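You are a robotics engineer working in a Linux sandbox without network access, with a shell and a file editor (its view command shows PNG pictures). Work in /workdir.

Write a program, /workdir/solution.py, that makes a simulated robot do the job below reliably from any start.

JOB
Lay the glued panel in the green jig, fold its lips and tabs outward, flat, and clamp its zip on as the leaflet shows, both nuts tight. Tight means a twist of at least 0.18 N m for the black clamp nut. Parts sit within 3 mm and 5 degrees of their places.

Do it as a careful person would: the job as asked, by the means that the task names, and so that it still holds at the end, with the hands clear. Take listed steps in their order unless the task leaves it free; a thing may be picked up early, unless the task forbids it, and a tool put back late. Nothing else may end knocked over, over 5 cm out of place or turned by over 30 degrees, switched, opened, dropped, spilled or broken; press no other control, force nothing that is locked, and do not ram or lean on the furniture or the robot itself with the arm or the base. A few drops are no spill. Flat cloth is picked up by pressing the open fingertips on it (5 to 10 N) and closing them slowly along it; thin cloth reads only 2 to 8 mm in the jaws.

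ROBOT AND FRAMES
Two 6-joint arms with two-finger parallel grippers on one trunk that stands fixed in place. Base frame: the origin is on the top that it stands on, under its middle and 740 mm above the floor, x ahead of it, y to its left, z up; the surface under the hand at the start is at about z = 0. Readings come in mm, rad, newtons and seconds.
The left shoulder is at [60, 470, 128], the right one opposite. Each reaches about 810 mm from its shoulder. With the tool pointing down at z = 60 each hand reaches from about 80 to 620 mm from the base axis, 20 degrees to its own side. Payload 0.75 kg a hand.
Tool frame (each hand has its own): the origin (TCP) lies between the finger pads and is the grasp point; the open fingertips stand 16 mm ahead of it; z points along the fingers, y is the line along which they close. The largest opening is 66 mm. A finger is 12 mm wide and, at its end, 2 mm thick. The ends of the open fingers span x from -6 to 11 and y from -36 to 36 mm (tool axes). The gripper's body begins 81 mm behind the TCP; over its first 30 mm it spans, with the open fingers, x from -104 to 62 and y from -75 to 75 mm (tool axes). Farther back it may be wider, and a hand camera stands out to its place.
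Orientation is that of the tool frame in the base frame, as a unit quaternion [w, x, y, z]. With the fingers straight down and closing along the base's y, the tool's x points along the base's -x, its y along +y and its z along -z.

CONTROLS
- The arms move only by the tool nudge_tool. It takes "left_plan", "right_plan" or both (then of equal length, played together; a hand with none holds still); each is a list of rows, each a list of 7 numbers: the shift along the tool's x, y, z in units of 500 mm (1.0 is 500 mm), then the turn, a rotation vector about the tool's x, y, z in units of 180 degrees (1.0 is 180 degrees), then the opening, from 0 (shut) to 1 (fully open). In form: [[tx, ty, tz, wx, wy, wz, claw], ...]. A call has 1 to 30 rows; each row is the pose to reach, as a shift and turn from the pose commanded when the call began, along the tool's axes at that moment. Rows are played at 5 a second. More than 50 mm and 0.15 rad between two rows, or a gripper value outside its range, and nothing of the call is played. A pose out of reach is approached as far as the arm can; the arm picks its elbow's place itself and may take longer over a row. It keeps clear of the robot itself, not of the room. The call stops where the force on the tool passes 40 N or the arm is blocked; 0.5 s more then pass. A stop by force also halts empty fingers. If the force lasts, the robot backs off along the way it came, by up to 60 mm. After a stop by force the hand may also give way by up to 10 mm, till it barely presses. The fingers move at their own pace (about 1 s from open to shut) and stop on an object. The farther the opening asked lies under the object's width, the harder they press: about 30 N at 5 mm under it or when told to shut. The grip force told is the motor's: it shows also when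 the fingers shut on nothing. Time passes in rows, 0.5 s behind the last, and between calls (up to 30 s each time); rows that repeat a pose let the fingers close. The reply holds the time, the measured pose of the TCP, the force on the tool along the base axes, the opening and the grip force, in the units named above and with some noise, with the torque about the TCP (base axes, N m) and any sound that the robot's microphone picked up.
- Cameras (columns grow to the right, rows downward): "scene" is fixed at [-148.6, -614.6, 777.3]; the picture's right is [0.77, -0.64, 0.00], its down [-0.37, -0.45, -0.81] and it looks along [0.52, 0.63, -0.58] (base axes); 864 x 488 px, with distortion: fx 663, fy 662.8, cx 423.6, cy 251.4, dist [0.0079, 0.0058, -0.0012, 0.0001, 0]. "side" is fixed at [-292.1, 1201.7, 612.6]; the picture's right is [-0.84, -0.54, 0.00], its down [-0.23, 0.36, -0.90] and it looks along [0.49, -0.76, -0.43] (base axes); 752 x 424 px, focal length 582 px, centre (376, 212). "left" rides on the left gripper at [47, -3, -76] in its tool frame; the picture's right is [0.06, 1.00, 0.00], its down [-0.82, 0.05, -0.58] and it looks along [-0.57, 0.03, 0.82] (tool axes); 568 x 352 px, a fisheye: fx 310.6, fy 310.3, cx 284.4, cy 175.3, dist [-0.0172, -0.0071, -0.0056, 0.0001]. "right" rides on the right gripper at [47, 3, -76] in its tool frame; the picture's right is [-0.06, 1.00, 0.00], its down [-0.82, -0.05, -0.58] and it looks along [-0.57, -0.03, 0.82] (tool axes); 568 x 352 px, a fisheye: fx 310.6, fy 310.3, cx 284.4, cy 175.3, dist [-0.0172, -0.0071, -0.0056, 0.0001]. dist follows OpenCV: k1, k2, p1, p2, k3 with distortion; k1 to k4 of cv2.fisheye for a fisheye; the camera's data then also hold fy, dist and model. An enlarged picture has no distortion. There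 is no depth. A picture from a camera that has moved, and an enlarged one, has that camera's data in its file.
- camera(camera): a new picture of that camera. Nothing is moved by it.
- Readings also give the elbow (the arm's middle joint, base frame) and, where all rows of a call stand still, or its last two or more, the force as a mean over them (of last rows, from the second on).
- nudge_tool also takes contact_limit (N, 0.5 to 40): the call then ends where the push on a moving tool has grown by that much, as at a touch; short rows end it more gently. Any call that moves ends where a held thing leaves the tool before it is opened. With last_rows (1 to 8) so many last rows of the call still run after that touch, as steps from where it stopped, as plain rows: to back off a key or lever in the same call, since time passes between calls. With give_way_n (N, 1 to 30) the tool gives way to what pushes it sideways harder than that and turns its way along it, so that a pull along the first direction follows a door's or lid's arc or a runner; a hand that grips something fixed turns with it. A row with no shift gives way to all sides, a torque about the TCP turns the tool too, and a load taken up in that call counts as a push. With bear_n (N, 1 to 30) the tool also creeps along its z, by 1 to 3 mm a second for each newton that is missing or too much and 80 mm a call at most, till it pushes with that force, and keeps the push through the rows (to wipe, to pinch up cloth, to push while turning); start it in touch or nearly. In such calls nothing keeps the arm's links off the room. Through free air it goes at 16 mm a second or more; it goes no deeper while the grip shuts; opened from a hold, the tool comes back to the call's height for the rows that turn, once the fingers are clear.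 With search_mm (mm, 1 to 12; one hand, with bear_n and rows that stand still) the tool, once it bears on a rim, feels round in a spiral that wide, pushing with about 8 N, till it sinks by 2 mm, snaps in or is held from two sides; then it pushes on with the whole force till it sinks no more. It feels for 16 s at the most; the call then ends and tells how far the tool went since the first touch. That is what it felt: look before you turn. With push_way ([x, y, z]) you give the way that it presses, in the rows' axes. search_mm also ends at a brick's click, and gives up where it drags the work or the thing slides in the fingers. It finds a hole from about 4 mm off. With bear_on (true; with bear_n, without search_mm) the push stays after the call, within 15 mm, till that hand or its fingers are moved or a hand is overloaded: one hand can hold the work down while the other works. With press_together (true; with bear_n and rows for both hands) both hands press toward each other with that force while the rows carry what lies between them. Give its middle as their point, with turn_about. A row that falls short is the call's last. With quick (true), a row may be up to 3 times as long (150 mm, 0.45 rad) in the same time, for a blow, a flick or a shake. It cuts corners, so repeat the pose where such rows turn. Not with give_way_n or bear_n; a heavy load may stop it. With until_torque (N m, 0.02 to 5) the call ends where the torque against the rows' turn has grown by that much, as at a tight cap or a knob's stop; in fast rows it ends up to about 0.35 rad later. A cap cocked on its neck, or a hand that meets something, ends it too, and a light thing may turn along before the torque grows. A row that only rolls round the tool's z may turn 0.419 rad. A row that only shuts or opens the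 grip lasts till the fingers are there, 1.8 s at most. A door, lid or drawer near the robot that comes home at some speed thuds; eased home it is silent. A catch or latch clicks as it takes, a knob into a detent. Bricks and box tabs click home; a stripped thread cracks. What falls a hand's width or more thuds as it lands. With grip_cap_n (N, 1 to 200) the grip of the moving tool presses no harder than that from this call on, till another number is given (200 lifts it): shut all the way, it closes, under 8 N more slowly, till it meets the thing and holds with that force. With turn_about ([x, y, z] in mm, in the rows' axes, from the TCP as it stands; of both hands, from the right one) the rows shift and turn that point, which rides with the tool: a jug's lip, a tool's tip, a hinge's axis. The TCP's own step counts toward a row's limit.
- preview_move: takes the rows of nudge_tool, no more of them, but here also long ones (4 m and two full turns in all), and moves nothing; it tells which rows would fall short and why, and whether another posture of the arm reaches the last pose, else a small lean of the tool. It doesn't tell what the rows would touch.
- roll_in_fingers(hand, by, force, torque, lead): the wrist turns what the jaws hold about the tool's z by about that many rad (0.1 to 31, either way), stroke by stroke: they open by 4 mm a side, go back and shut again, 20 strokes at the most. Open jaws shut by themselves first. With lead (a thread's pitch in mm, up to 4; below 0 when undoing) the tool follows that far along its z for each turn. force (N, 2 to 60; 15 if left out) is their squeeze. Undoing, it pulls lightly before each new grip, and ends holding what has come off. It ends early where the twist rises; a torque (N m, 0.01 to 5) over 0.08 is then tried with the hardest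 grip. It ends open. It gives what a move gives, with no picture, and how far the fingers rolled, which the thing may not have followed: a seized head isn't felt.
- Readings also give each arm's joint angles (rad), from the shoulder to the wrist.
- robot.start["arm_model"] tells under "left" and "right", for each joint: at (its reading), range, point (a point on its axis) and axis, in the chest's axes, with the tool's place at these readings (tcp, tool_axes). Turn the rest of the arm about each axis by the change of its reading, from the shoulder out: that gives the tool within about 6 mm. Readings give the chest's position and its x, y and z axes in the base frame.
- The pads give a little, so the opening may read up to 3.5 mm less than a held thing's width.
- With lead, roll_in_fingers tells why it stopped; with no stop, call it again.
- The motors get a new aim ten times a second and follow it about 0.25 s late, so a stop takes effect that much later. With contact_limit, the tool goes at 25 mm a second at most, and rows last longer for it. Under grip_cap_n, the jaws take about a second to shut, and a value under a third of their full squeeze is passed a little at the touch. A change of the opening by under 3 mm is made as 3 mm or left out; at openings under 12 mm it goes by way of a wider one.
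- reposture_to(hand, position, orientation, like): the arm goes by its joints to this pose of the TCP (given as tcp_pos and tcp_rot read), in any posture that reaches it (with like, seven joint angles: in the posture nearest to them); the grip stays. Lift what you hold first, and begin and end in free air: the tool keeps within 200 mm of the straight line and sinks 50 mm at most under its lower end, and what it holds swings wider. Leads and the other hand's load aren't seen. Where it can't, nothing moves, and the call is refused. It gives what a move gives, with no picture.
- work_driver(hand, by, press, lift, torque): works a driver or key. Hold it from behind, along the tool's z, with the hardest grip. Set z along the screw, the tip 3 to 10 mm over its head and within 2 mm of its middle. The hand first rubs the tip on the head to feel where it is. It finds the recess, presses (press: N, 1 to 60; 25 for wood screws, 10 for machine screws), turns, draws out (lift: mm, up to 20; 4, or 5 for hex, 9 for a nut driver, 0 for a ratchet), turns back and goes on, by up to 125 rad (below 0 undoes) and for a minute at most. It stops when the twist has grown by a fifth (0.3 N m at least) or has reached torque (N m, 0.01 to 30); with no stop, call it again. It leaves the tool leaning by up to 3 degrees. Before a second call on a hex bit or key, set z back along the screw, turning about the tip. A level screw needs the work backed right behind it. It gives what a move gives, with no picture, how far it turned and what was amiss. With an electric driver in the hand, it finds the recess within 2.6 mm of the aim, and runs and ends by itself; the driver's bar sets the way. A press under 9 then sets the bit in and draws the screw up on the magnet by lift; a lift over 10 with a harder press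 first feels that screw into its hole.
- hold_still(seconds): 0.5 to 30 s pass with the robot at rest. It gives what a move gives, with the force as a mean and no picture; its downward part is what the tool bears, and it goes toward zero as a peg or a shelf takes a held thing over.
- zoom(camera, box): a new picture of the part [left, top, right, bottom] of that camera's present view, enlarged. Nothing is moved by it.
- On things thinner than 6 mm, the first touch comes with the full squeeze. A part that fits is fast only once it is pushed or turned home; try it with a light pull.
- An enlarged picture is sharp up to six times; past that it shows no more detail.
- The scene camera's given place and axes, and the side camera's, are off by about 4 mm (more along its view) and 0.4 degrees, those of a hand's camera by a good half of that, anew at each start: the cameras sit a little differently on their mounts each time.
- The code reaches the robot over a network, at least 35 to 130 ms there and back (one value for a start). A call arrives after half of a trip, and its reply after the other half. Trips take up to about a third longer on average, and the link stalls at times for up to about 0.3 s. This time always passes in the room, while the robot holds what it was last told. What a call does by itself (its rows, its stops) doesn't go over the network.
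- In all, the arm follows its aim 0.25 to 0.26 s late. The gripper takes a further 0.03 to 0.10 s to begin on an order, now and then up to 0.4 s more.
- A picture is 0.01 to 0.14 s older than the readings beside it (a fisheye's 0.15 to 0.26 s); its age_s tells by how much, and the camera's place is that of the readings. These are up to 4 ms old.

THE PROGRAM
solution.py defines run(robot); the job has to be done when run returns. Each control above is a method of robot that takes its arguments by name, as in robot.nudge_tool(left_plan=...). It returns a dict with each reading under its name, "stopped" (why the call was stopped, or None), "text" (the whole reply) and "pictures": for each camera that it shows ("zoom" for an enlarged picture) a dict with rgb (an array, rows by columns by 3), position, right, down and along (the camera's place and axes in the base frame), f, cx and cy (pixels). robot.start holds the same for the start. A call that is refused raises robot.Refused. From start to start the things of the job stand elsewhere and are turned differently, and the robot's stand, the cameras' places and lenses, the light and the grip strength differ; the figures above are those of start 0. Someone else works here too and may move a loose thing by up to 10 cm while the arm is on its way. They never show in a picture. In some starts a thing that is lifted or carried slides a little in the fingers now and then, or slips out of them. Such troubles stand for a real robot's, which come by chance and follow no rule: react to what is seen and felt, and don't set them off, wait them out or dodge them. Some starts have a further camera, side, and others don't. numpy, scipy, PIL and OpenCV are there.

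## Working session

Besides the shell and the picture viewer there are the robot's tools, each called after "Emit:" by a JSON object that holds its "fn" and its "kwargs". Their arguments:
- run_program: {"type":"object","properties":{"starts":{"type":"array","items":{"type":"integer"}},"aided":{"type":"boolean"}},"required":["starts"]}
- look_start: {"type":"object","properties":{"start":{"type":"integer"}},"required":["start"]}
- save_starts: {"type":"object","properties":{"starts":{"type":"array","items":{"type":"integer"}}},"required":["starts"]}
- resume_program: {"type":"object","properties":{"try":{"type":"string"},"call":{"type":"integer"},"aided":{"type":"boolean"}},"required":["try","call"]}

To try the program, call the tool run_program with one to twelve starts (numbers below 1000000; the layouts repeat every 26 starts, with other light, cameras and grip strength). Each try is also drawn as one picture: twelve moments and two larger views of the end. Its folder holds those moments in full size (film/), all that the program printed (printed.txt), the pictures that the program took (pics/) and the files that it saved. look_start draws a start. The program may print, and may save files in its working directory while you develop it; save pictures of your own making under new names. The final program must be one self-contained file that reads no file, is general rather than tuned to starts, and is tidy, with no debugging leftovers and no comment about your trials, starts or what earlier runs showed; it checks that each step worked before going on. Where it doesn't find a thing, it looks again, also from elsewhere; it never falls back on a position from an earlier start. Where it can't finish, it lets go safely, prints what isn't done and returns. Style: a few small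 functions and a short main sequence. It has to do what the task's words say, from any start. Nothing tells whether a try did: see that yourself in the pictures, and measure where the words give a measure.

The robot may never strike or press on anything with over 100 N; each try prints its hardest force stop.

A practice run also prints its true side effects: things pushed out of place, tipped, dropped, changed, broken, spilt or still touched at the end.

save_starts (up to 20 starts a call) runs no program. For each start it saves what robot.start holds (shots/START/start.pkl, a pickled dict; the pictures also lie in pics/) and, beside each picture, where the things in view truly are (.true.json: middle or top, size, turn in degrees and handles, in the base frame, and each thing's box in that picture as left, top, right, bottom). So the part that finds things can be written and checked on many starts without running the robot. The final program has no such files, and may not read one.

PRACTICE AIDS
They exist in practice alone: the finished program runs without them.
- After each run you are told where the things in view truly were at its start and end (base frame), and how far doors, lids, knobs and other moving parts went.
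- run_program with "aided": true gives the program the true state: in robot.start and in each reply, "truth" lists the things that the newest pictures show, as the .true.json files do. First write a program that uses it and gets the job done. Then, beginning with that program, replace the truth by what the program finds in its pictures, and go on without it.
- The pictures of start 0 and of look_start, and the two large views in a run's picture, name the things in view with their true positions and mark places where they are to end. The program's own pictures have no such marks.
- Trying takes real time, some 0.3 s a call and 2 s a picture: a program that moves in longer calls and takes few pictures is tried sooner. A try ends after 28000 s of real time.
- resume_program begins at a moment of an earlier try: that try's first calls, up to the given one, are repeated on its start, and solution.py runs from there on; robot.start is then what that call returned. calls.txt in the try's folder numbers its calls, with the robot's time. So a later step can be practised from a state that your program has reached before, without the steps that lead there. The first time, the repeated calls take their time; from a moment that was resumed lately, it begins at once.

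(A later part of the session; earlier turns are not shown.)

```bash
cd /workdir && cat src/a_base.py src/b_models.py src/c_vision.py
```

```text
"""Zip window job: lay the panel in the jig, fold its flaps, stack zip, frame, pad and bar, tighten the nuts.

Lengths are mm, poses are 4x4 matrices.  Every thing has its own frame: z up from its underside, y along its length.
Models of the things are fitted to the edges in the pictures.  One Kalman filter holds their poses together with the
arms' joint offsets and the cameras' mounting errors, so each picture also calibrates the arm that took it.
"""
from contextlib import suppress

import cv2
import numpy as np
from scipy.spatial import ConvexHull
from scipy.spatial.transform import Rotation

inv = np.linalg.inv
norm = np.linalg.norm
rad = np.radians


class Failed(Exception):
    """A step can't be finished."""


class OutOfReach(Failed):
    """An arm can't get to a pose; it hasn't moved."""


# ---------------------------------------------------------------- geometry

def pose(rotation=None, position=(0, 0, 0)):
    T = np.eye(4)
    T[:3, 3] = position
    if rotation is not None:
        u, _, vt = np.linalg.svd(rotation)
        T[:3, :3] = u @ vt
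    return T


def shift(x=0.0, y=0.0, z=0.0):
    return pose(None, (x, y, z))


def turn(axis, degrees):
    return pose(Rotation.from_euler(axis, degrees, degrees=True).as_matrix())


def from_step(step):
    """Pose from a shift and a rotation vector."""
    T = shift(*step[:3])
    T[:3, :3] = cv2.Rodrigues(np.array(step[3:], float))[0]
    return T


def to_step(T):
    return np.r_[T[:3, 3], Rotation.from_matrix(T[:3, :3]).as_rotvec()]


def apply(T, points):
    return np.asarray(points, float) @ T[:3, :3].T + T[:3, 3]


def adjoint(T):
    R = T[:3, :3]
    return np.block([[R, np.cross(T[:3, 3], R.T).T], [np.zeros((3, 3)), R]])


def yaw_of(T):
    return np.degrees(np.arctan2(T[1, 0], T[0, 0]))


def tilt_of(T):
    return np.degrees(np.arccos(np.clip(abs(T[2, 2]), 0, 1)))


def wrap(degrees, period=360):
    return (degrees + period / 2) % period - period / 2


def level(T, z):
    """The pose laid flat at height z."""
    return shift(T[0, 3], T[1, 3], z) @ turn('z', yaw_of(T))


def between(A, B, part):
    return A @ from_step(part * to_step(inv(A) @ B))


def rectangle(half_x, half_y, x=0.0, y=0.0, radius=0.0):
    """Counter-clockwise outline, with rounded corners if a radius is given."""
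    outline = []
    for k, (sx, sy) in enumerate([(1, 1), (-1, 1), (-1, -1), (1, -1)]):
        for a in rad(90 * k + np.linspace(0, 90, 7 if radius else 1)):
            outline.append((x + sx * (half_x - radius) + radius * np.cos(a),
                            y + sy * (half_y - radius) + radius * np.sin(a)))
    return np.array(outline)


def circle(radius, x=0.0, y=0.0, corners=12):
    a = np.arange(corners) * 2 * np.pi / corners
    return np.c_[x + radius * np.cos(a), y + radius * np.sin(a)]


def lifted(outline, z):
    return np.c_[outline, np.full(len(outline), float(z))]


# ---------------------------------------------------------------- what the things look like

def ramp(value, low, high):
    return np.clip((value - low) / (high - low), 0, 1)


# How well a pixel fits a colour.  The arguments are logarithms relative to the table's colour:
# brightness, red over green, blue over green.
COLOURS = {
    'green': lambda l, r, b: ramp(-r, .10, .22) * ramp(-r - b, .08, .22) * ramp(-l, .05, .25),
    'red': lambda l, r, b: ramp(r, .38, .55) * ramp(r + b, .2, .4),
    'black': lambda l, r, b: ramp(-l, .65, .95) * (1 - ramp(abs(r), .14, .26)),
    'grey': lambda l, r, b: ramp(-l, .4, .6) * (1 - ramp(abs(r), .12, .22)),
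    'charcoal': lambda l, r, b: COLOURS['grey'](l, r, b) * ramp(np.maximum(b, -.2 * l - .15), .03, .08),
    'pale': lambda l, r, b: ramp(b - r, .03, .09) * ramp(l, -.6, -.4) * ramp(b, -.02, .03),
    'white': lambda l, r, b: ramp(l + 1.5 * b, .08, .22) * ramp(l, -.15, 0),
    'metal': lambda l, r, b: ramp(b - r, .01, .06) * ramp(l, -.85, -.6) * ramp(r, -.2, -.12),
    'dark': lambda l, r, b: ramp(-l, .5, .8),
    'bright': lambda l, r, b: ramp(l, -1.0, -.7),
}
SHADES = {'black': -1, 'grey': -1, 'metal': 1}        # darker than their own shadows; lighter than the grey panel


class Outline:
    """Edges of an upright prism, with a colour on their left.  Seen sides of a solid one count as that colour."""

    def __init__(self, corners, top, colour, bottom=None, closed=True, beyond=None, spacing=4.0):
        corners = np.array([(*corner, top)[:3] for corner in corners], float)
        self.bottom, self.colour, self.beyond = bottom, colour, beyond
        points, ways = [], []
        for a, b in list(zip(corners, np.roll(corners, -1, 0)))[:None if closed else -1]:
            count = max(1, int(norm(b - a) / spacing), min(12, int(norm(b - a) / 2.5)))
            points += [a + (b - a) * (k + .5) / count for k in range(count)]
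            ways += [(b - a) / norm(b - a)] * count
        self.points, self.ways = np.array(points), np.array(ways)
        self.ends = abs(self.ways[:, 0]) > .7

    def seen_from(self, eye):
        points = self.points.copy()
        if self.bottom is not None:
            points[np.cross(eye - points, self.ways)[:, 2] > 0, 2] = self.bottom
        return points


class Model:
    def __init__(self, name, colour, corners, height, outlines, hole=None):
        self.name, self.colour, self.corners, self.height = name, colour, np.array(corners), height
        self.outlines, self.hole = outlines, hole
        self.hull = ConvexHull(np.r_[lifted(corners, 0), lifted(corners, height)]).equations


JIG_TOP, REST_TOP, STUD_Y, STUD_TOP, BLOCK_TOP = 20.0, 14.0, 135.0, 53.4, 31.3
WINDOW_X = 30.5                                       # from the middle of the panel to that of its window


def jig_model():
    corners = [(53.3, -155.5), (53.3, 155.5), (-114.3, 155.5), (-114.3, 40.5), (-70.3, 40.5), (-70.3, -40.5),
               (-114.3, -40.5), (-114.3, -155.5)]
    outlines = [Outline(corners, JIG_TOP - .5, 'green', 0, beyond='bright')]
    for s in (1, -1):
        block = s * np.array([(-22, 107), (-22, 149), (22, 149), (22, 107)])
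        outlines.append(Outline(block, BLOCK_TOP, 'green', closed=False, beyond='bright'))
        outlines += [Outline(circle(4.85, x, s * 142)[::-1], JIG_TOP + .5, 'green', beyond='bright')
                     for x in (-100.5, 39.5)]
    return Model('jig', 'green', corners, JIG_TOP, outlines)


def strip_model(name, colour, half_x, half_y, height, solid, slot=None, holes=()):
    corners = rectangle(half_x, half_y)
    outlines = [Outline(corners, height, colour, 0 if solid else None)] + [Outline(h[::-1], height, colour) for h in holes]
    return Model(name, colour.split()[0], corners, height, outlines, slot)


def panel_model():
    corners = rectangle(69.5, 105, radius=22)
    return Model('panel', 'pale', corners, 1.2, [Outline(corners, 1.2, 'pale')], rectangle(6.5, 86, WINDOW_X))


def nut_model():
    return Model('nut', 'charcoal', circle(14), 15, [Outline(circle(13.72, corners=24), 14.3, 'grey', .7)])


def fingertips_model():
    """The inner edges of the fully open fingers, in the tool's frame."""
    edge = np.array([(7.6, 33.1, 16), (-1.6, 33.1, 16), (-8.4, 34.9, -4)])
    outlines = [Outline(corners, 0, 'dark', closed=False, spacing=9) for corners in (edge, edge[::-1] * (1, -1, 1))]
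    return Model('fingertips', 'dark', rectangle(5, 33), 16, outlines)


JIG, PANEL, NUT, FINGERTIPS = jig_model(), panel_model(), nut_model(), fingertips_model()
POCKET = Model('pocket', None, rectangle(18, 8, 0, 119), BLOCK_TOP, [])
SLOT = rectangle(5.8, 85)
ZIP = strip_model('zip', 'black', 15, 116, 1, True)
FRAME = strip_model('frame', 'white pale', 17, 98, 2, True, SLOT, [SLOT])
PAD = strip_model('pad', 'red', 14.7, 116, 6, True, SLOT)
BAR = strip_model('bar', 'metal', 16, 149, 8, False, holes=[circle(3.5, 0, y) for y in (STUD_Y, -STUD_Y)])

# The finger on the tool's +y side, measured from the inner edge of its tip.
TIP_X, TIP_Z = 3.0, 16.0
FINGER = ConvexHull([(TIP_X + s * x, y, z) for s in (1, -1) for x, y, z in
                     [(5.2, 0, TIP_Z), (5.2, 1.5, TIP_Z), (29, 4, -46), (29, 22, -46), (32, 4, -54), (32, 23, -54),
                      (22, 5, -81), (22, 23, -81)]]).equations


# ---------------------------------------------------------------- pictures

class Picture:
    """One picture with its lens.  Camera axes: x right, y down, z along the view."""

    def __init__(self, data):
        self.lens = {k: v for k, v in data.items() if k != 'rgb'}
        self.told = pose(np.c_[data['right'], data['down'], data['along']], data['position'])
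        self.rgb = cv2.GaussianBlur(np.asarray(data['rgb'], np.float32), (0, 0), .6)
        self.size = np.array(self.rgb.shape[1::-1])
        self.tones, self.maps = None, {}

    def project(self, points):
        lens, (x, y, z) = self.lens, np.moveaxis(points, -1, 0)
        k, r = lens.get('dist', np.zeros(5)), np.maximum(np.hypot(x, y), 1e-9)
        if lens.get('model') == 'fisheye':
            t = np.minimum(np.arctan2(r, z), 1.4)
            s = t * (1 + k[0] * t ** 2 + k[1] * t ** 4 + k[2] * t ** 6 + k[3] * t ** 8) / r
            a, b = x * s, y * s
        else:
            a, b = x / np.maximum(z, .2 * r), y / np.maximum(z, .2 * r)
            r2 = np.minimum(a * a + b * b, 1)
            s = 1 + k[0] * r2 + k[1] * r2 ** 2 + k[4] * r2 ** 3
            a, b = (a * s + 2 * k[2] * a * b + k[3] * (r2 + 2 * a * a),
                    b * s + 2 * k[3] * a * b + k[2] * (r2 + 2 * b * b))
        return np.stack([lens['cx'] + lens['f'] * a, lens['cy'] + lens.get('fy', lens['f']) * b], -1)

    def rays(self, pixels):
        """Approximate directions of view."""
        a, b = np.moveaxis((pixels - (self.lens['cx'], self.lens['cy'])) / self.lens['f'], -1, 0)
        if self.lens.get('model') != 'fisheye':
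            return np.stack([a, b, np.ones_like(a)], -1)
        r, k = np.maximum(np.hypot(a, b), 1e-9), self.lens['dist']
        t = r / (1 + k[0] * r ** 2 + k[1] * r ** 4 + k[2] * r ** 6)
        return np.stack([a * np.sin(t) / r, b * np.sin(t) / r, np.cos(t)], -1)

    @staticmethod
    def sample(image, pixels):
        pixels = pixels.astype(np.float32)
        return cv2.remap(image, pixels[..., 0], pixels[..., 1], cv2.INTER_LINEAR)

    def table_colour(self):
        """The commonest bright colour on the table's plane."""
        grid = np.mgrid[100:560:8, -350:520:8, 0:1].reshape(3, -1).T
        pixels = self.project(apply(inv(self.told), grid))
        colours = self.sample(self.rgb, pixels[None, ((pixels > 1) & (pixels < self.size - 2)).all(1)])[0] + 1
        colours = colours[colours.mean(1) > .7 * np.percentile(colours.mean(1), 85)]
        hues = np.log(colours[:, [0, 2]] / colours[:, [1]])
        near = norm(hues[:, None] - hues[None, ::3], axis=2) < .03
        return np.median(colours[::3][near[near.sum(1).argmax()]], 0)

    def balance(self, table):
        scaled = (self.rgb + 6) / (table + 6).astype(np.float32)
        red, green, blue = np.moveaxis(np.log(scaled), -1, 0)
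        self.tones = (np.log(scaled.mean(2)), red - green, blue - green)

    def colour(self, name):
        if name not in self.maps:
            self.maps[name] = COLOURS[name](*self.tones).astype(np.float32)
        return self.maps[name]

    def clear_of(self, solids, margin=1.5):
        """1 where none of the solids (pose in camera axes, hull planes) is in view."""
        grid = np.stack(np.meshgrid(np.arange(1.5, self.size[0], 4), np.arange(1.5, self.size[1], 4)), -1)
        rays, clear = self.rays(grid), np.ones(grid.shape[:2], np.float32)
        for T, planes in solids:
            rate = rays @ (T[:3, :3] @ planes[:, :3].T)
            reach = -(planes[:, :3] @ inv(T)[:3, 3] + planes[:, 3] - margin) / np.where(rate == 0, 1e-9, rate)
            clear[np.where(rate < 0, reach, 0).max(-1) < np.where(rate >= 0, reach, np.inf).min(-1)] = 0
        return cv2.resize(cv2.erode(clear, None), tuple(self.size), interpolation=cv2.INTER_NEAREST)

    def find_edges(self, outline, pixels, normals, reach, clear):
        """Along each normal, the strongest edge with the outline's colour on its inner side only."""
        steps = np.arange(-np.ceil(reach.max()) - 3, np.ceil(reach.max()) + 3.1, .5)
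        lines = pixels[:, None] + steps[:, None] * normals[:, None]
        along = (normals[:, ::-1] * (1, -1))[:, None]

        def profile(image):
            return sum(self.sample(image, lines + k * along) for k in (-1, 0, 1)) / 3

        rgb, free = profile(self.rgb), profile(clear) > .99
        colours = np.array([profile(self.colour(name)) for name in outline.colour.split()])
        slope = norm(rgb[:, 7:-5] - rgb[:, 5:-7], axis=2)
        contrast = (colours[..., 1:-11] - colours[..., 11:-1]).max(0)
        if outline.colour in SHADES:
            light = profile(self.tones[0]) * SHADES[outline.colour]
            contrast = np.maximum(contrast, colours[0, :, 1:-11] * ramp(light[:, 3:-9] - light[:, 9:-3], .08, .22))
        score = slope * np.clip(contrast - .3, 0, .5) * 2 * free[:, :-12] * free[:, 12:]
        if outline.beyond:
            score *= profile(self.colour(outline.beyond))[:, 11:-1]
        steps = steps[6:-6]
        score *= (slope >= np.roll(slope, 1, 1)) & (slope >= np.roll(slope, -1, 1)) & (abs(steps) <= reach[:, None])
        score *= np.exp(-.5 * (steps / reach[:, None]) ** 2)
        i, j = np.arange(len(score)), score[:, 1:-1].argmax(1) + 1
        before, peak, after = slope[i, j - 1], slope[i, j], slope[i, j + 1]
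        offsets = steps[j] + np.clip(.25 * (before - after) / (before - 2 * peak + after - 1e-6), -.25, .25)
        middle = len(steps) // 2
        return offsets, score[i, j] > 2.5, free[:, middle] & free[:, middle + 12]


# ---------------------------------------------------------------- what the robot believes

class Belief:
    """Joint covariance of the small errors of everything that is estimated; each part owns a block of it.

    The first entry is the swell: by how many pixels blur moves a thing's edges outward in the picture at hand."""

    def __init__(self):
        self.parts, self.cov = [], np.zeros((1, 1))

    def add(self, part, spread):
        start = len(self.cov)
        self.cov = np.pad(self.cov, (0, len(spread)))
        part.block = np.arange(start, len(self.cov))
        self.parts.append(part)
        self.loosen(part.block, spread)

    def loosen(self, block, spread, keep=0.0):
        """Keep only a share of what is known about a block."""
        self.cov[block, :] *= keep
        self.cov[:, block] *= keep
        self.cov[block, block] += (1 - keep ** 2) * np.square(spread)

    def correct(self, step):
        for part in self.parts:
            part.correct(step[part.block])

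    def gain(self, rates, noise):
        return self.cov @ rates.T @ inv(rates @ self.cov @ rates.T + np.diag(np.square(noise)))

    def observe(self, indices, values, noise):
        """Learn that some of the errors have these values, unless that is most unlikely."""
        if values @ np.linalg.solve(self.cov[np.ix_(indices, indices)] + np.diag(np.square(noise)), values) > 20:
            return False
        gain = self.gain(np.eye(len(self.cov))[indices], noise)
        self.cov = self.cov - gain @ self.cov[indices]
        self.correct(gain @ values)
        return True


class Thing:
    """A thing's pose: in the base frame, or in the tool frame of the hand that holds it."""

    def __init__(self, belief, model):
        self.belief, self.model, self.name = belief, model, model.name
        self.local, self.holder, self.known = np.eye(4), None, False
        belief.add(self, np.zeros(6))

    @property
    def pose(self):
        return self.holder.tool() @ self.local if self.holder else self.local

    @property
    def solid(self):
        return self.pose, self.model.hull

    def put(self, local, spread, holder=None):
        """Spread: mm along its x, y, z, then degrees about them."""
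        self.local, self.holder, self.known = local, holder, True
        self.belief.loosen(self.block, np.r_[spread[:3], rad(spread[3:])])

    def correct(self, step):
        self.local = self.local @ from_step(step)

    def reverse(self):
        """It lies the other way round."""
        self.local, signs = self.local @ turn('z', 180), np.ones(len(self.belief.cov))
        signs[self.block] = (-1, -1, 1, -1, -1, 1)
        self.belief.cov = self.belief.cov * np.outer(signs, signs)

    def doubt(self, spread):
        """It may have moved by about so much."""
        self.belief.cov[self.block, self.block] += np.square(np.r_[spread[:3], rad(spread[3:])])

    def rests_at(self, z):
        """Whether it seems to lie flat at this height; if so, take it that it does."""
        step = to_step(inv(self.local) @ level(self.local, z))[2:5]
        return self.belief.observe(self.block[2:5], step, [.2, rad(.1), rad(.2)])


class Camera:
    """A fixed camera; its mounting error is estimated."""

    def __init__(self, robot, belief, name):
        self.robot, self.belief, self.name = robot, belief, name
        self.mount, self.table = np.eye(4), Picture(robot.start['pictures'][name]).table_colour()
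        belief.add(self, self.first_spread())

    def first_spread(self):
        return np.r_[4, 4, 7, rad([.4, .4, .4])]

    def correct(self, step):
        self.mount = self.mount @ from_step(step)

    def take(self):
        picture = Picture(self.robot.camera(camera=self.name)['pictures'][self.name])
        picture.balance(self.table)
        return picture

    def eye(self, picture):
        return picture.told @ self.mount

    def blockers(self):
        return []

    def sensitivity(self, picture, thing):
        """How the errors move a thing in the camera's axes."""
        rates = np.zeros((6, len(self.belief.cov)))
        rates[:, self.block[:6]] = -np.eye(6)
        rates[:, thing.block] = adjoint(inv(self.eye(picture)) @ thing.pose)
        return rates


def clear_view(camera, picture, solids):
    eye = inv(camera.eye(picture))
    return picture.clear_of([(eye @ T, planes) for T, planes in solids])


def match_edges(camera, picture, thing, clear, cov, widest):
    """The thing's edges as found in the picture: rates, offsets from the model (px), and which are found, in view, ends."""
    T, rates = inv(camera.eye(picture)) @ thing.pose, camera.sensitivity(picture, thing)
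    matches = []
    for outline in thing.model.outlines:
        points = apply(T, outline.seen_from(inv(T)[:3, 3]))
        pixels = picture.project(points)
        slopes = np.stack([picture.project(points + .1 * e) - pixels for e in np.eye(3)], -1) / .1
        ways = np.einsum('nij,nj->ni', slopes, outline.ways @ T[:3, :3].T)
        normals = ways[:, ::-1] * (-1, 1) / (norm(ways, axis=1, keepdims=True) + 1e-9)
        inside = ((pixels > -widest) & (pixels < picture.size + widest)).all(1) & (points[:, 2] > 10)
        if inside.any():
            pull = np.einsum('ni,nij->nj', normals, slopes)[inside]
            rows = np.c_[pull, np.cross(points[inside], pull)] @ rates
            rows[:, 0] = 1
            reach = np.clip(3 * np.sqrt(abs(((rows @ cov) * rows).sum(1))) + .4 * widest, 2.5, widest)
            edges = picture.find_edges(outline, pixels[inside], normals[inside], reach, clear)
            matches.append((rows, *edges, outline.ends[inside]))
    if not matches:
        return np.zeros((0, len(cov))), np.zeros(0), *np.zeros((3, 0), bool)
    return [np.concatenate(column) for column in zip(*matches)]


def fit(camera, picture, thing, covers=(), first_step=None, least=.45, widest=30):
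    """Update the belief so that the thing's model lies on the picture's edges, which fingers and covers may hide.

    Returns the share of its edges that were found; if it doesn't fit, that is 0 and the belief stays."""
    belief = camera.belief
    belief.loosen([0], [.3])
    total = np.zeros(len(belief.cov)) if first_step is None else first_step.copy()
    belief.correct(total)
    clear = clear_view(camera, picture, list(covers) + camera.blockers() * (thing.model is not FINGERTIPS))
    for reach in [r for r in (30, 22, 16, 11, 8, 6, 4, 3, 2.5, 2.5) if r <= widest]:
        rows, offsets, found, shown, ends = match_edges(camera, picture, thing, clear, belief.cov, reach)
        offsets, step = offsets - total[0], np.zeros(len(total))
        for scale in (reach / 2, reach / 4, reach / 5):
            weights = found / (1 + ((offsets - rows @ step) / scale) ** 2) / max(reach / 3, 1) ** 2
            system = np.eye(len(total)) + belief.cov @ (rows.T * weights) @ rows
            step = np.linalg.solve(system, belief.cov @ (rows.T * weights) @ (offsets + rows @ total)) - total
        belief.correct(step)
        total += step
    surprise = total @ np.linalg.solve(belief.cov + 1e-10 * np.eye(len(total)), total)
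    hits = found & (abs(offsets - rows @ step) < 1)
    camera.report = f'{surprise:.1f} {hits.sum()}/{shown.sum()} e{hits[ends].sum()}/{shown[ends].sum()} s{total[0]:.2f}'  #DEV
    shares = [hits[group].sum() / shown[group].sum() for group in (ends, ~ends) if shown[group].sum() > 3]
    if surprise > 60 or hits.sum() < 8 or sum(shares) <= least * len(shares) or hits[ends].sum() < .3 * shown[ends].sum() - 1.5:
        belief.correct(-total)
        return 0.0
    cov = np.linalg.solve(system, belief.cov)
    belief.cov = (cov + cov.T) / 2
    return sum(shares) / len(shares)


def candidates(camera, picture, model, z, centre, radius, yaws, count):
    """Poses at height z, within a radius of a centre, at which the picture shows the model's colour and outline."""
    cell = 1.0 if model is NUT else 2.5
    half = int((abs(model.corners).max() * 1.3 + 14) / cell)
    span = np.arange(-int(radius / cell) - half, int(radius / cell) + half + 1) * cell
    xs, ys = np.meshgrid(centre[0] + span, centre[1] + span)
    eye = inv(camera.eye(picture))
    pixels = picture.project(apply(eye, np.stack([xs, ys, np.full_like(xs, z + model.height * .6)], -1)))
    clear = picture.sample(clear_view(camera, picture, camera.blockers()), pixels)
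    votes = (2 * picture.sample(picture.colour(model.colour), pixels) - 1) * clear
    best, best_yaw = np.full(xs.shape, -9.0), np.zeros(xs.shape)
    for yaw in yaws:
        body = np.zeros((2 * half + 1,) * 2, np.uint8)
        for outline, value in ((model.corners, 1), (model.hole, 0)):
            if outline is not None:
                corners = (apply(turn('z', yaw), lifted(outline, 0))[:, :2] / cell + half) * 16
                cv2.fillPoly(body, [corners.astype(np.int32)], value, shift=4)
        grown = cv2.dilate(body, cv2.getStructuringElement(cv2.MORPH_ELLIPSE, (2 * int(12 / cell) + 1,) * 2)) - body
        score = cv2.filter2D(votes, -1, body / body.sum() - grown / grown.sum(), borderType=cv2.BORDER_CONSTANT) / 2
        best_yaw[score > best] = yaw
        best = np.maximum(best, score)
    best[np.hypot(xs - centre[0], ys - centre[1]) > radius] = -9
    poses = []
    while len(poses) < count and best.max() > .25:
        k = np.unravel_index(best.argmax(), best.shape)
        poses.append(shift(xs[k], ys[k], z) @ turn('z', best_yaw[k]))
        camera.scores = ([] if len(poses) == 1 else camera.scores) + [round(float(best[k]), 2)]  #DEV
        best[np.hypot(xs - xs[k], ys - ys[k]) < 26] = -9
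    return poses


def step_to_see(camera, picture, thing, seen):
    """The likeliest correction of the belief that makes the thing appear at the pose where it is seen."""
    rates = (adjoint(inv(thing.pose) @ camera.eye(picture)) @ camera.sensitivity(picture, thing))[[0, 1, 5]]
    return camera.belief.gain(rates, [1, 1, rad(1)]) @ to_step(inv(thing.pose) @ seen)[[0, 1, 5]]


def look_up(camera, picture, image, points):
    """The image's values at a grid of points (base frame); not a number where they are hidden."""
    pixels = picture.project(apply(inv(camera.eye(picture)), points))
    values = picture.sample(image, pixels)
    values[picture.sample(clear_view(camera, picture, camera.blockers()), pixels) < .99] = np.nan
    return values
```

```bash
cd /workdir && cat src/d_arm.py src/e_find.py
```

```text
# ---------------------------------------------------------------- arms

DOWN = turn('y', 180)
JOINTS = [0, 1, 3, 4, 5, 6]                           # the readings' third joint doesn't exist on these arms
LOOSE = rad([.05, .08, .1, .1, .15, .1])              # part of the joints' error that changes with the posture
MAX_OPENING = 66.0
WRIST, ARM_LENGTH = 200.0, 606.0                      # from the wrist to the TCP, and from the shoulder to the wrist
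SAFE_HEIGHT = 85.0                                    # fingertips at this height pass over all but the leaflet
LEAFLET_FOOT, LEAFLET_SLOPE = 180.0, .7               # it stands behind the jig, at this x or more, and leans back


class Arm(Camera):
    """An arm with its hand camera.  Poses are those of the true tool, with the joints' offsets taken into account."""

    def __init__(self, robot, belief, name, jig):
        super().__init__(robot, belief, name)
        self.jig, model = jig, robot.start['arm_model'][name]
        self.axes = np.array(model['axis'])[JOINTS]
        self.axes /= norm(self.axes, axis=1, keepdims=True)
        self.pivots = np.array(model['point'])[JOINTS] + robot.start['chest position']
        self.home = np.array(model['at'])[JOINTS]
        self.home_tool = pose(np.array(model['tool_axes']).T, np.add(model['tcp'], robot.start['chest position']))
        self.limits = np.array(model['range'])[JOINTS]
        self.offsets, self.loose = np.zeros(6), np.zeros(6)
        self.bias = np.zeros(6)
        self.opening = MAX_OPENING
        self.read(robot.start)
        self.command, self.pictured = self.joints, self.joints
        self.on_tool = inv(self.forward(self.joints)[0]) @ Picture(robot.start['pictures'][name]).told
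        self.tips = Thing(belief, FINGERTIPS)

    def first_spread(self):
        return np.r_[2, 2, 3, rad([.25] * 3), rad([1.5, 1.2, 1.2, 2.5, 2, 2.5]), LOOSE]

    def correct(self, step):
        super().correct(step[:6])
        self.offsets, self.loose = self.offsets + step[6:12], self.loose + step[12:]

    def forward(self, joints):
        """The tool's pose and each joint's twist in the base frame."""
        T, twists = np.eye(4), []
        for axis, pivot, angle in zip(self.axes, self.pivots, joints - self.home):
            way = T[:3, :3] @ axis
            twists.append(np.r_[np.cross(apply(T, pivot), way), way])
            T = T @ shift(*pivot) @ from_step(np.r_[0, 0, 0, axis * angle]) @ shift(*-pivot)
        return T @ self.home_tool, np.array(twists).T

    def inverse(self, target, joints):
        for _ in range(40):
            T, twists = self.forward(joints)
            step = np.linalg.solve(adjoint(inv(T)) @ twists, to_step(inv(T) @ target))
            joints = joints + step * min(1, .3 / (abs(step).max() + 1e-12))
            if abs(step).max() < 1e-4:
                return joints
        return None

    def read(self, reply):
        """The joint angles are told coarsely; the tool's pose refines them."""
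        w, x, y, z = reply[self.name + '_tcp_rot']
        told = pose(Rotation.from_quat([x, y, z, w]).as_matrix(), reply[self.name + '_tcp_pos'])
        joints = np.array(reply[self.name + '_joint angles'])[JOINTS]
        T, twists = self.forward(joints)
        weights = np.r_[[rad(.5)] * 3, [1] * 3]
        rows = weights[:, None] * (adjoint(inv(T)) @ twists)
        self.joints = joints + np.linalg.solve(rows.T @ rows + np.eye(6), rows.T @ (weights * to_step(inv(T) @ told)))
        self.width = reply[self.name + '_gripper_width']
        self.force = np.array(reply[self.name + '_contact_force'])  #DEV
        self.twist = reply[self.name + '_wrist_torque'][2]
        self.reply = reply

    def error(self):
        return self.offsets + self.loose

    def tool(self):
        return self.forward(self.joints + self.error())[0]

    def take(self):
        keep = np.exp(-norm(self.joints - self.pictured) / .3 - .05)
        self.belief.loosen(self.block[12:], LOOSE, keep)
        self.loose, self.pictured = self.loose * keep, self.joints
        picture = super().take()
        if not self.tips.known and self.width > MAX_OPENING - .3:
            self.tips.put(np.eye(4), [.4, .15, .2, .2, .4, .2], self)
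            self.tips.known = fit(self, picture, self.tips, least=.7) > 0
            note('tips', self.name, self.report, self.tips.known, st(self.mount), st(self.tips.local))  #DEV
        return picture

    def eye(self, picture):
        return self.tool() @ self.on_tool @ self.mount

    def blockers(self):
        return [(self.tool() @ np.diag([1, s, 1, 1]) @ shift(y=self.width / 2), FINGER) for s in (1, -1)]

    def sensitivity(self, picture, thing):
        rates = super().sensitivity(picture, thing)
        if thing.holder is not self:
            twists = adjoint(inv(self.eye(picture))) @ self.forward(self.joints + self.error())[1]
            rates[:, self.block[6:]] = -np.c_[twists, twists]
        return rates

    def route(self, targets, pace):
        """Joint readings along straight lines through the targets, one for each row."""
        joints = self.joints + self.error()
        T, path = self.forward(joints)[0], []
        for target in targets:
            step = to_step(inv(T) @ target)
            count = int(np.ceil(max(norm(step[:3]) / pace, norm(step[3:]) / min(.11, pace / 100), 1e-6)))
            for k in range(1, count + 1):
                joints = self.inverse(between(T, target, k / count), joints)
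                if joints is None or not self.allows(joints - self.error()):
                    raise OutOfReach(f"the {self.name} hand can't reach its place")
                path.append(joints - self.error())
            T = target
        return path

    def allows(self, joints, margin=.03):
        return (joints > self.limits[:, 0] + margin).all() and (joints < self.limits[:, 1] - margin).all()

    def azimuth(self, T):
        x, y, _ = apply(T, (0, 0, -WRIST)) - self.pivots[1]
        return np.degrees(np.arctan2(y, x))

    def reaches(self, T, bend=16.0):
        """Whether the tool gets to this pose in the usual posture, with the elbow bent by at least so many degrees."""
        if norm(apply(T, (0, 0, -WRIST)) - self.pivots[1]) > ARM_LENGTH * np.cos(rad(bend) / 2):
            return False
        joints = self.inverse(T, np.array([rad(self.azimuth(T)) * self.axes[0, 2], .2, 1.7, 0, 1.25, 0]))
        return joints is not None and joints[4] > .3 and self.allows(joints - self.error(), .12)

    def raised(self, T):
        """The pose lifted to the safe height, and drawn toward the shoulder as far as the arm needs it."""
        behind = (inv(self.jig.pose) @ T)[0, 3] - LEAFLET_FOOT if self.jig.known else -np.inf
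        height = np.clip(90 + behind / LEAFLET_SLOPE, SAFE_HEIGHT, 185)
        T = shift(z=max(0, height - apply(T, (0, 0, TIP_Z))[2])) @ T
        out = apply(T, (0, 0, -WRIST)) - self.pivots[1]
        spare = np.sqrt(max((ARM_LENGTH - 6) ** 2 - out[2] ** 2, 1)) - norm(out[:2])
        return shift(*out[:2] / norm(out[:2]) * min(spare, 0)) @ T

    def travel(self, target, opening=None, pace=40.0):
        """Go up, across and down, turning the way round that the wrist allows."""
        ends = [self.raised(self.tool()), self.raised(target)]
        first, last = [self.azimuth(T) + wrap(yaw_of(T @ DOWN) - self.azimuth(T)) for T in ends]
        unturned = turn('z', first - last) @ ends[1]
        count, way = int(abs(last - first) / 18) + 1, []
        for part in np.linspace(0, 1, count + 1):
            T = turn('z', part * (last - first)) @ between(ends[0], unturned, part)
            T[:3, 3] = ends[0][:3, 3] + part * (ends[1][:3, 3] - ends[0][:3, 3])
            way.append(self.raised(T))
        self.move(*way, target, pace=pace, opening=opening)

    def friction(self, joints):
        """The command that holds these angles without strain, and how far each joint trails it either way."""
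        reach = norm((self.forward(joints)[0][:3, 3] - self.pivots[0])[:2])
        return joints + self.bias - rad([0, .003 * reach - .6, 0, 0, 0, 0]), rad([.13, .5 + .0012 * reach, .42, .17, .22, .2])

    def send(self, commands, opening=None, **options):
        """Play rows of joint commands.  False if the call was stopped."""
        self.opening = self.opening if opening is None else opening
        claw = float(np.clip(self.opening / MAX_OPENING, 0, 1))
        aims = [self.forward(self.command)[0]]
        for command in commands:
            last, T = aims[-1], self.forward(command)[0]
            step = to_step(inv(last) @ T)
            count = int(max(norm(step[:3]) / 48, norm(step[3:]) / .145)) + 1
            aims += [between(last, T, k / count) for k in range(1, count + 1)]
        for k in range(0, len(aims) - 1, 30):
            rows = [to_step(inv(aims[k]) @ T) / (500, 500, 500, np.pi, np.pi, np.pi) for T in aims[k + 1:k + 31]]
            self.read(self.robot.nudge_tool(**{self.name + '_plan': [[*row.tolist(), claw] for row in rows]}, **options))
            if self.reply['stopped']:
                self.command = self.joints
                return False
        self.command = commands[-1]
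        return True

    def follow(self, path, opening=None, free=True, **options):
        """Go through joint readings, leading each joint by its friction.  In free air, learn from where it ends."""
        start, commands = self.joints, []
        lead = self.command - self.friction(start)[0]
        for last, joints in zip([start] + path, path):
            middle, play = self.friction(joints)
            lead = np.clip(lead + (joints - last) * play / rad(.04), -play, play)
            commands.append(middle + lead)
        done = self.send(commands + [commands[-1], commands[-1], middle] * free, opening, **options)
        if done and free:
            self.bias += (joints - self.joints) * (abs(lead) >= play) * (.8 if norm(joints - start) > .1 else .4)
        return done

    def move(self, *targets, pace=40.0, opening=None, free=True):
        if not self.follow(self.route(targets, pace), opening, free):
            raise Failed(f'the {self.name} hand was stopped: {self.reply["stopped"]}')

    def touch(self, target):
        """Go to the target in short steps, or till the hand is held back; then it stops pushing."""
        start = self.tool()
        way, slack = (target - start)[:3, 3], rad(.7) * norm((start[:3, 3] - self.pivots[0])[:2])
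        aim = done = 0
        while done < norm(way) - 1:
            aim += min(3.5, norm(way) - done)
            self.follow(self.route([between(start, target, aim / norm(way))], 2), free=False)
            before, done = done, (self.tool() - start)[:3, 3] @ way / norm(way)
            note('  touch', round(aim, 1), round(done, 1), self.force)  #DEV
            if self.reply['stopped'] or (aim - done > slack and done - before < 1.8):
                break
        self.send([self.friction(self.joints)[0]])

    def settle(self, target, within=.5, levers=(40, 40, 120), tries=6):
        """Bring the fingertips to the target.  Joints stick and jump, so small errors are left to the wrist."""
        weights = np.r_[1, 1, .4, levers]
        for _ in range(tries):
            T, twists = self.forward(self.joints + self.error())
            tip = inv(T @ shift(z=TIP_Z))
            miss, rates = to_step(tip @ target @ shift(z=TIP_Z)), adjoint(tip) @ twists
            if norm(weights * miss) < within:
                break
            used = (abs(np.linalg.solve(rates, miss)) > rad(.2)) | (np.arange(6) > 2)
            step = np.zeros(6)
            step[used] = np.linalg.lstsq(weights[:, None] * rates[:, used], weights * miss, rcond=None)[0]
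            step[abs(step) < rad(.05)] = 0
            if not step.any() or not self.follow([self.joints + step]):
                break

    def roll(self, angle, **options):
        """Turn the wrist alone, clockwise as seen from behind the tool.  False if the call was stopped."""
        count = int(abs(angle) / .4) + 1
        rows = [[0, 0, 0, 0, 0, float(angle * k / count / np.pi), self.opening / MAX_OPENING] for k in range(1, count + 1)]
        self.read(self.robot.nudge_tool(**{self.name + '_plan': rows}, **options))
        self.command = self.joints if self.reply['stopped'] else self.command - np.eye(6)[5] * angle
        return not self.reply['stopped']

    def free_wrist(self, opening):
        """Let go of what has stopped a roll; the wrist then shows where its command lies."""
        self.grip(opening, 3)
        self.command = np.r_[self.command[:5], self.joints[5] + self.bias[5]]

    def grip(self, opening, rows=4, **options):
        self.send([self.command] * rows, opening, **options)

    def holds(self, width):
        return self.opening == 0 and abs(self.width - width + 1) < 3.5


# ---------------------------------------------------------------- finding things

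TABLE_MIDDLE, TABLE_RADIUS = (330, 150), 480
SEEN_SPREAD = [15, 15, 6, 3, 2, 5]


class Bench:
    """The cameras, the arms and the things, with all that is believed about them."""

    def __init__(self, robot):
        self.robot, self.belief = robot, Belief()
        self.scene = Camera(robot, self.belief, 'scene')
        self.jig, self.panel, self.zip, self.frame, self.pad, self.bar, *self.nuts = [
            Thing(self.belief, model) for model in (JIG, PANEL, ZIP, FRAME, PAD, BAR, NUT, NUT)]
        self.left, self.right = [Arm(robot, self.belief, name, self.jig) for name in ('left', 'right')]
        self.stack, self.origins = set(), {}              # the things that are in place; where each first lay

    def park(self, arm):
        place = fingertips(shift(*arm.pivots[0][:2]), x=230, z=190)
        if norm(arm.tool()[:3, 3] - place[:3, 3]) > 40:
            arm.travel(place, MAX_OPENING)

    def use(self, arm):
        """The other arm gets out of the way."""
        self.park(self.left if arm is self.right else self.right)
        return arm

    def over_jig(self, point):
        return outside_jig(apply(inv(self.jig.pose), point)) < 0

    def fit_jig(self, arm, picture, thing=None, **options):
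        covers = [part.solid for part in self.stack | {thing} if part]
        seen = fit(arm, picture, self.jig, covers, **options)
        note('jig', arm.report)  #DEV
        return seen

    def fit_thing(self, camera, picture, thing, **options):
        """The black zip's ends can't be told from the shadows in the pockets."""
        shadows = [(self.jig.pose @ turn('z', yaw), POCKET.hull) for yaw in (0, 180) if thing.model is ZIP]
        return fit(camera, picture, thing, [] if thing.holder else shadows, **options)

    def arm_for(self, point):
        return self.use(self.left if point[1] > -25 or norm((point - self.left.pivots[0])[:2]) < 560 else self.right)


def outside_jig(point):
    """How far a point (in the jig's frame) lies outside the jig's outline."""
    return -cv2.pointPolygonTest(JIG.corners.astype(np.float32), (float(point[0]), float(point[1])), True)


def fingertips(T, x=0.0, y=0.0, z=0.0, yaw=0.0, lean=0.0):
    """The tool's pose with its fingertips at a point of T.  At yaw 0 the camera looks toward x, and the wrist leans so."""
    return T @ shift(x, y, z) @ turn('z', yaw) @ turn('y', lean) @ DOWN @ shift(-TIP_X, 0, -TIP_Z)


def go_to_view(arm, T, height, yaws):
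    """Look at the origin of T from above, leaning toward the shoulder where it is far."""
    way = np.degrees(np.arctan2(*(T[:3, 3] - arm.pivots[0])[1::-1]))
    for lean in range(0, 61, 10):
        for yaw in sorted(yaws, key=lambda yaw: abs(wrap(yaw_of(T) + yaw - way))):
            leaning = shift(*T[:3, 3]) @ turn('z', way) @ turn('y', -lean)
            view = fingertips(leaning, z=height, yaw=yaw_of(T) + yaw - way)
            if arm.reaches(view, 25):
                return arm.travel(arm.raised(view), MAX_OPENING)
    raise OutOfReach('a thing lies too far away')


def lookouts(bench):
    """Cameras that show the table from one place after another."""
    for arm in (bench.right, bench.left):
        bench.park(arm)
    yield bench.scene
    for arm, x, y in [(bench.left, 260, 250), (bench.left, 380, 380), (bench.right, 280, -100)]:
        for yaw in (0, -45, -90, -135, 45, 90, 135):
            with suppress(OutOfReach):
                go_to_view(bench.use(arm), shift(x, y), 210, [yaw])
            yield arm


def sightings(camera, picture, thing, z, centre, radius, count=4):
    """Poses at which the thing's outline may be in the picture, the best first."""
    model = thing.model
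    yaws = {JIG: range(-45, 46, 5), PANEL: range(-180, 180, 6), NUT: [0]}.get(model, range(-90, 90, 5))
    return candidates(camera, picture, model, z, centre, radius, yaws, count)


def leans(thing):
    return tilt_of(thing.pose) > 25


def recognise(bench, camera, picture, thing, T, least):
    """How well the thing fits the picture, beginning at the pose T.  One nut isn't taken for the other."""
    thing.put(T, {JIG: [15, 15, .1, .02, .02, 4], NUT: [15, 15, 7, .1, .1, .1]}.get(thing.model, SEEN_SPREAD))
    thing.doubt([0, 0, 0, 0, 10 * leans(thing), 0])
    share = bench.fit_thing(camera, picture, thing, least=least, widest=8 if camera is bench.scene else 22)
    others = [nut for nut in bench.nuts if nut.known and nut is not thing and thing.model is NUT]
    thing.known = share > 0 and all(norm((nut.pose - thing.pose)[:2, 3]) > 24 for nut in others)
    note('recognise', thing.name, camera.name, camera.report, thing.known, st(thing.local))  #DEV
    return share * thing.known


def slider_end(arm, picture, zip_):
    """1 or -1 for the end of the zip that has the slider, which is wider than the teeth; 0 if it can't be told."""
    widths = []
    for side in (1, -1):
        points = [[(x, side * y, 3) for x in np.arange(-11, 11.1, .5)] for y in range(73, 81)]
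        across = look_up(arm, picture, picture.rgb, apply(zip_.pose, points)).mean(0)
        contrast = np.maximum(norm(across - np.median(across[np.r_[:6, -6:0]], 0), axis=1) - 2, 0)
        widths.append(.5 * contrast.sum() / max(contrast.max(), 6))
    note('slider', widths)  #DEV
    return int(np.sign(widths[0] - widths[1])) if abs(widths[0] - widths[1]) > 1.8 else 0


def examine(bench, thing):
    """Measure the pose of a thing from close above the place where it is thought to be."""
    for _ in range(3):
        expected = level(thing.pose, thing.pose[2, 3])
        arm = bench.arm_for(expected[:3, 3])
        if thing.model is NUT:
            go_to_view(arm, expected, 110, range(0, 360, 30))
        else:
            go_to_view(arm, expected, 140, [0, 180])
        picture = arm.take()
        bench.fit_jig(arm, picture, thing, widest=11)
        flat = [expected] + sightings(arm, picture, thing, expected[2, 3], expected[:2, 3], 120)
        leaning = [T @ turn('y', roll) for T in flat[:2] for roll in (35, -35, 60, -60)]
        guesses = [(.85, flat + leaning)] * (thing.model in (PAD, BAR)) + [(.6, flat)]
        found = any(recognise(bench, arm, picture, thing, T, least) for least, poses in guesses for T in poses)
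        show(arm, picture, [bench.jig, thing], 'examine_' + thing.name)  #DEV
        if not found:
            break
        moved = to_step(inv(expected) @ thing.pose)
        if norm(moved[:2]) < 25 and abs(wrap(np.degrees(moved[5]), 180)) < 25:
            if not bench.over_jig(thing.pose[:3, 3]):
                thing.rests_at(0 if thing.model is NUT or thing.pose[2, 3] < REST_TOP / 2 else REST_TOP)
            if thing.model is not ZIP:
                return True
            end = slider_end(arm, picture, thing)
            if end < 0:
                thing.reverse()
            if end:
                return True
    thing.known = False
    return False


def look_aslant(bench, thing):
    """A second view of a thing in the jig, which tells how high its ends lie."""
    arm = bench.use(bench.left)
    arm.travel(fingertips(bench.jig.pose @ shift(0, 0, JIG_TOP) @ turn('y', -25), x=15, z=125), MAX_OPENING)
    picture = arm.take()
    bench.fit_jig(arm, picture, thing, widest=11)
    seen = bench.fit_thing(arm, picture, thing, widest=16)
    note('aslant', thing.name, arm.report, seen)  #DEV
    show(arm, picture, [bench.jig, thing], 'aslant_' + thing.name)  #DEV
    return seen


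def locate(bench, thing):
    """Find a thing: where it was, else wherever a camera shows its like."""
    if thing.known and examine(bench, thing):
        return
    tried = []
    for camera in lookouts(bench):
        picture = camera.take()
        z, least = (0, .6) if thing.model is NUT else (REST_TOP, .35)
        fits = [(recognise(bench, camera, picture, thing, T, least), thing.pose)
                for T in sightings(camera, picture, thing, z, TABLE_MIDDLE, TABLE_RADIUS, 8)]
        best = [T for share, T in sorted(fits, key=lambda entry: -entry[0])[:3] if share]
        for T in sorted(best, key=lambda T: bench.over_jig(T[:3, 3])):
            if all(norm((T - other)[:2, 3]) > 60 for other in tried):
                tried.append(T)
                thing.put(T, SEEN_SPREAD)
                with suppress(OutOfReach):
                    if examine(bench, thing):
                        return
    thing.known = False
    raise Failed(f'the {thing.name} was not found')


def calibrate(bench, arm, views):
    """Learn the arm's offsets from pictures of the jig."""
    jig, good = bench.jig, 0
    bench.use(arm)
    for x, y, height, yaw in views:
        go_to_view(arm, jig.pose @ shift(x, y), height, [yaw, yaw + 180])
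        picture = arm.take()
        seen = candidates(arm, picture, JIG, 0, jig.pose[:2, 3], 40, yaw_of(jig.pose) + np.arange(-8, 9, 1.5), 1)
        steps = [step_to_see(arm, picture, jig, T) for T in seen if not good] + [None]
        good += any(bench.fit_jig(arm, picture, first_step=step) for step in steps)
        note('calibrate', arm.name, arm.report, good, st(jig.local), np.degrees(arm.offsets), st(arm.mount))  #DEV
        show(arm, picture, [jig], 'calibrate')  #DEV
    if good < 2:
        raise Failed(f"the {arm.name} hand's camera doesn't make out the jig")


def survey(bench):
    """Find the jig and calibrate both arms on it."""
    for camera in lookouts(bench):
        picture = camera.take()
        if any(recognise(bench, camera, picture, bench.jig, T, .45)
               for T in sightings(camera, picture, bench.jig, 0, TABLE_MIDDLE, TABLE_RADIUS)):
            break
    else:
        raise Failed('the jig was not found')
    calibrate(bench, bench.left, [(-110, 0, 210, 0), (-70, -10, 130, 45), (-80, 0, 110, -30), (-60, 70, 150, -90),
                                  (-20, -90, 90, -90)])
    calibrate(bench, bench.right, [(-60, -100, 200, 90), (-40, -120, 120, 45), (-20, -110, 100, 135), (0, -90, 90, -70)])
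```

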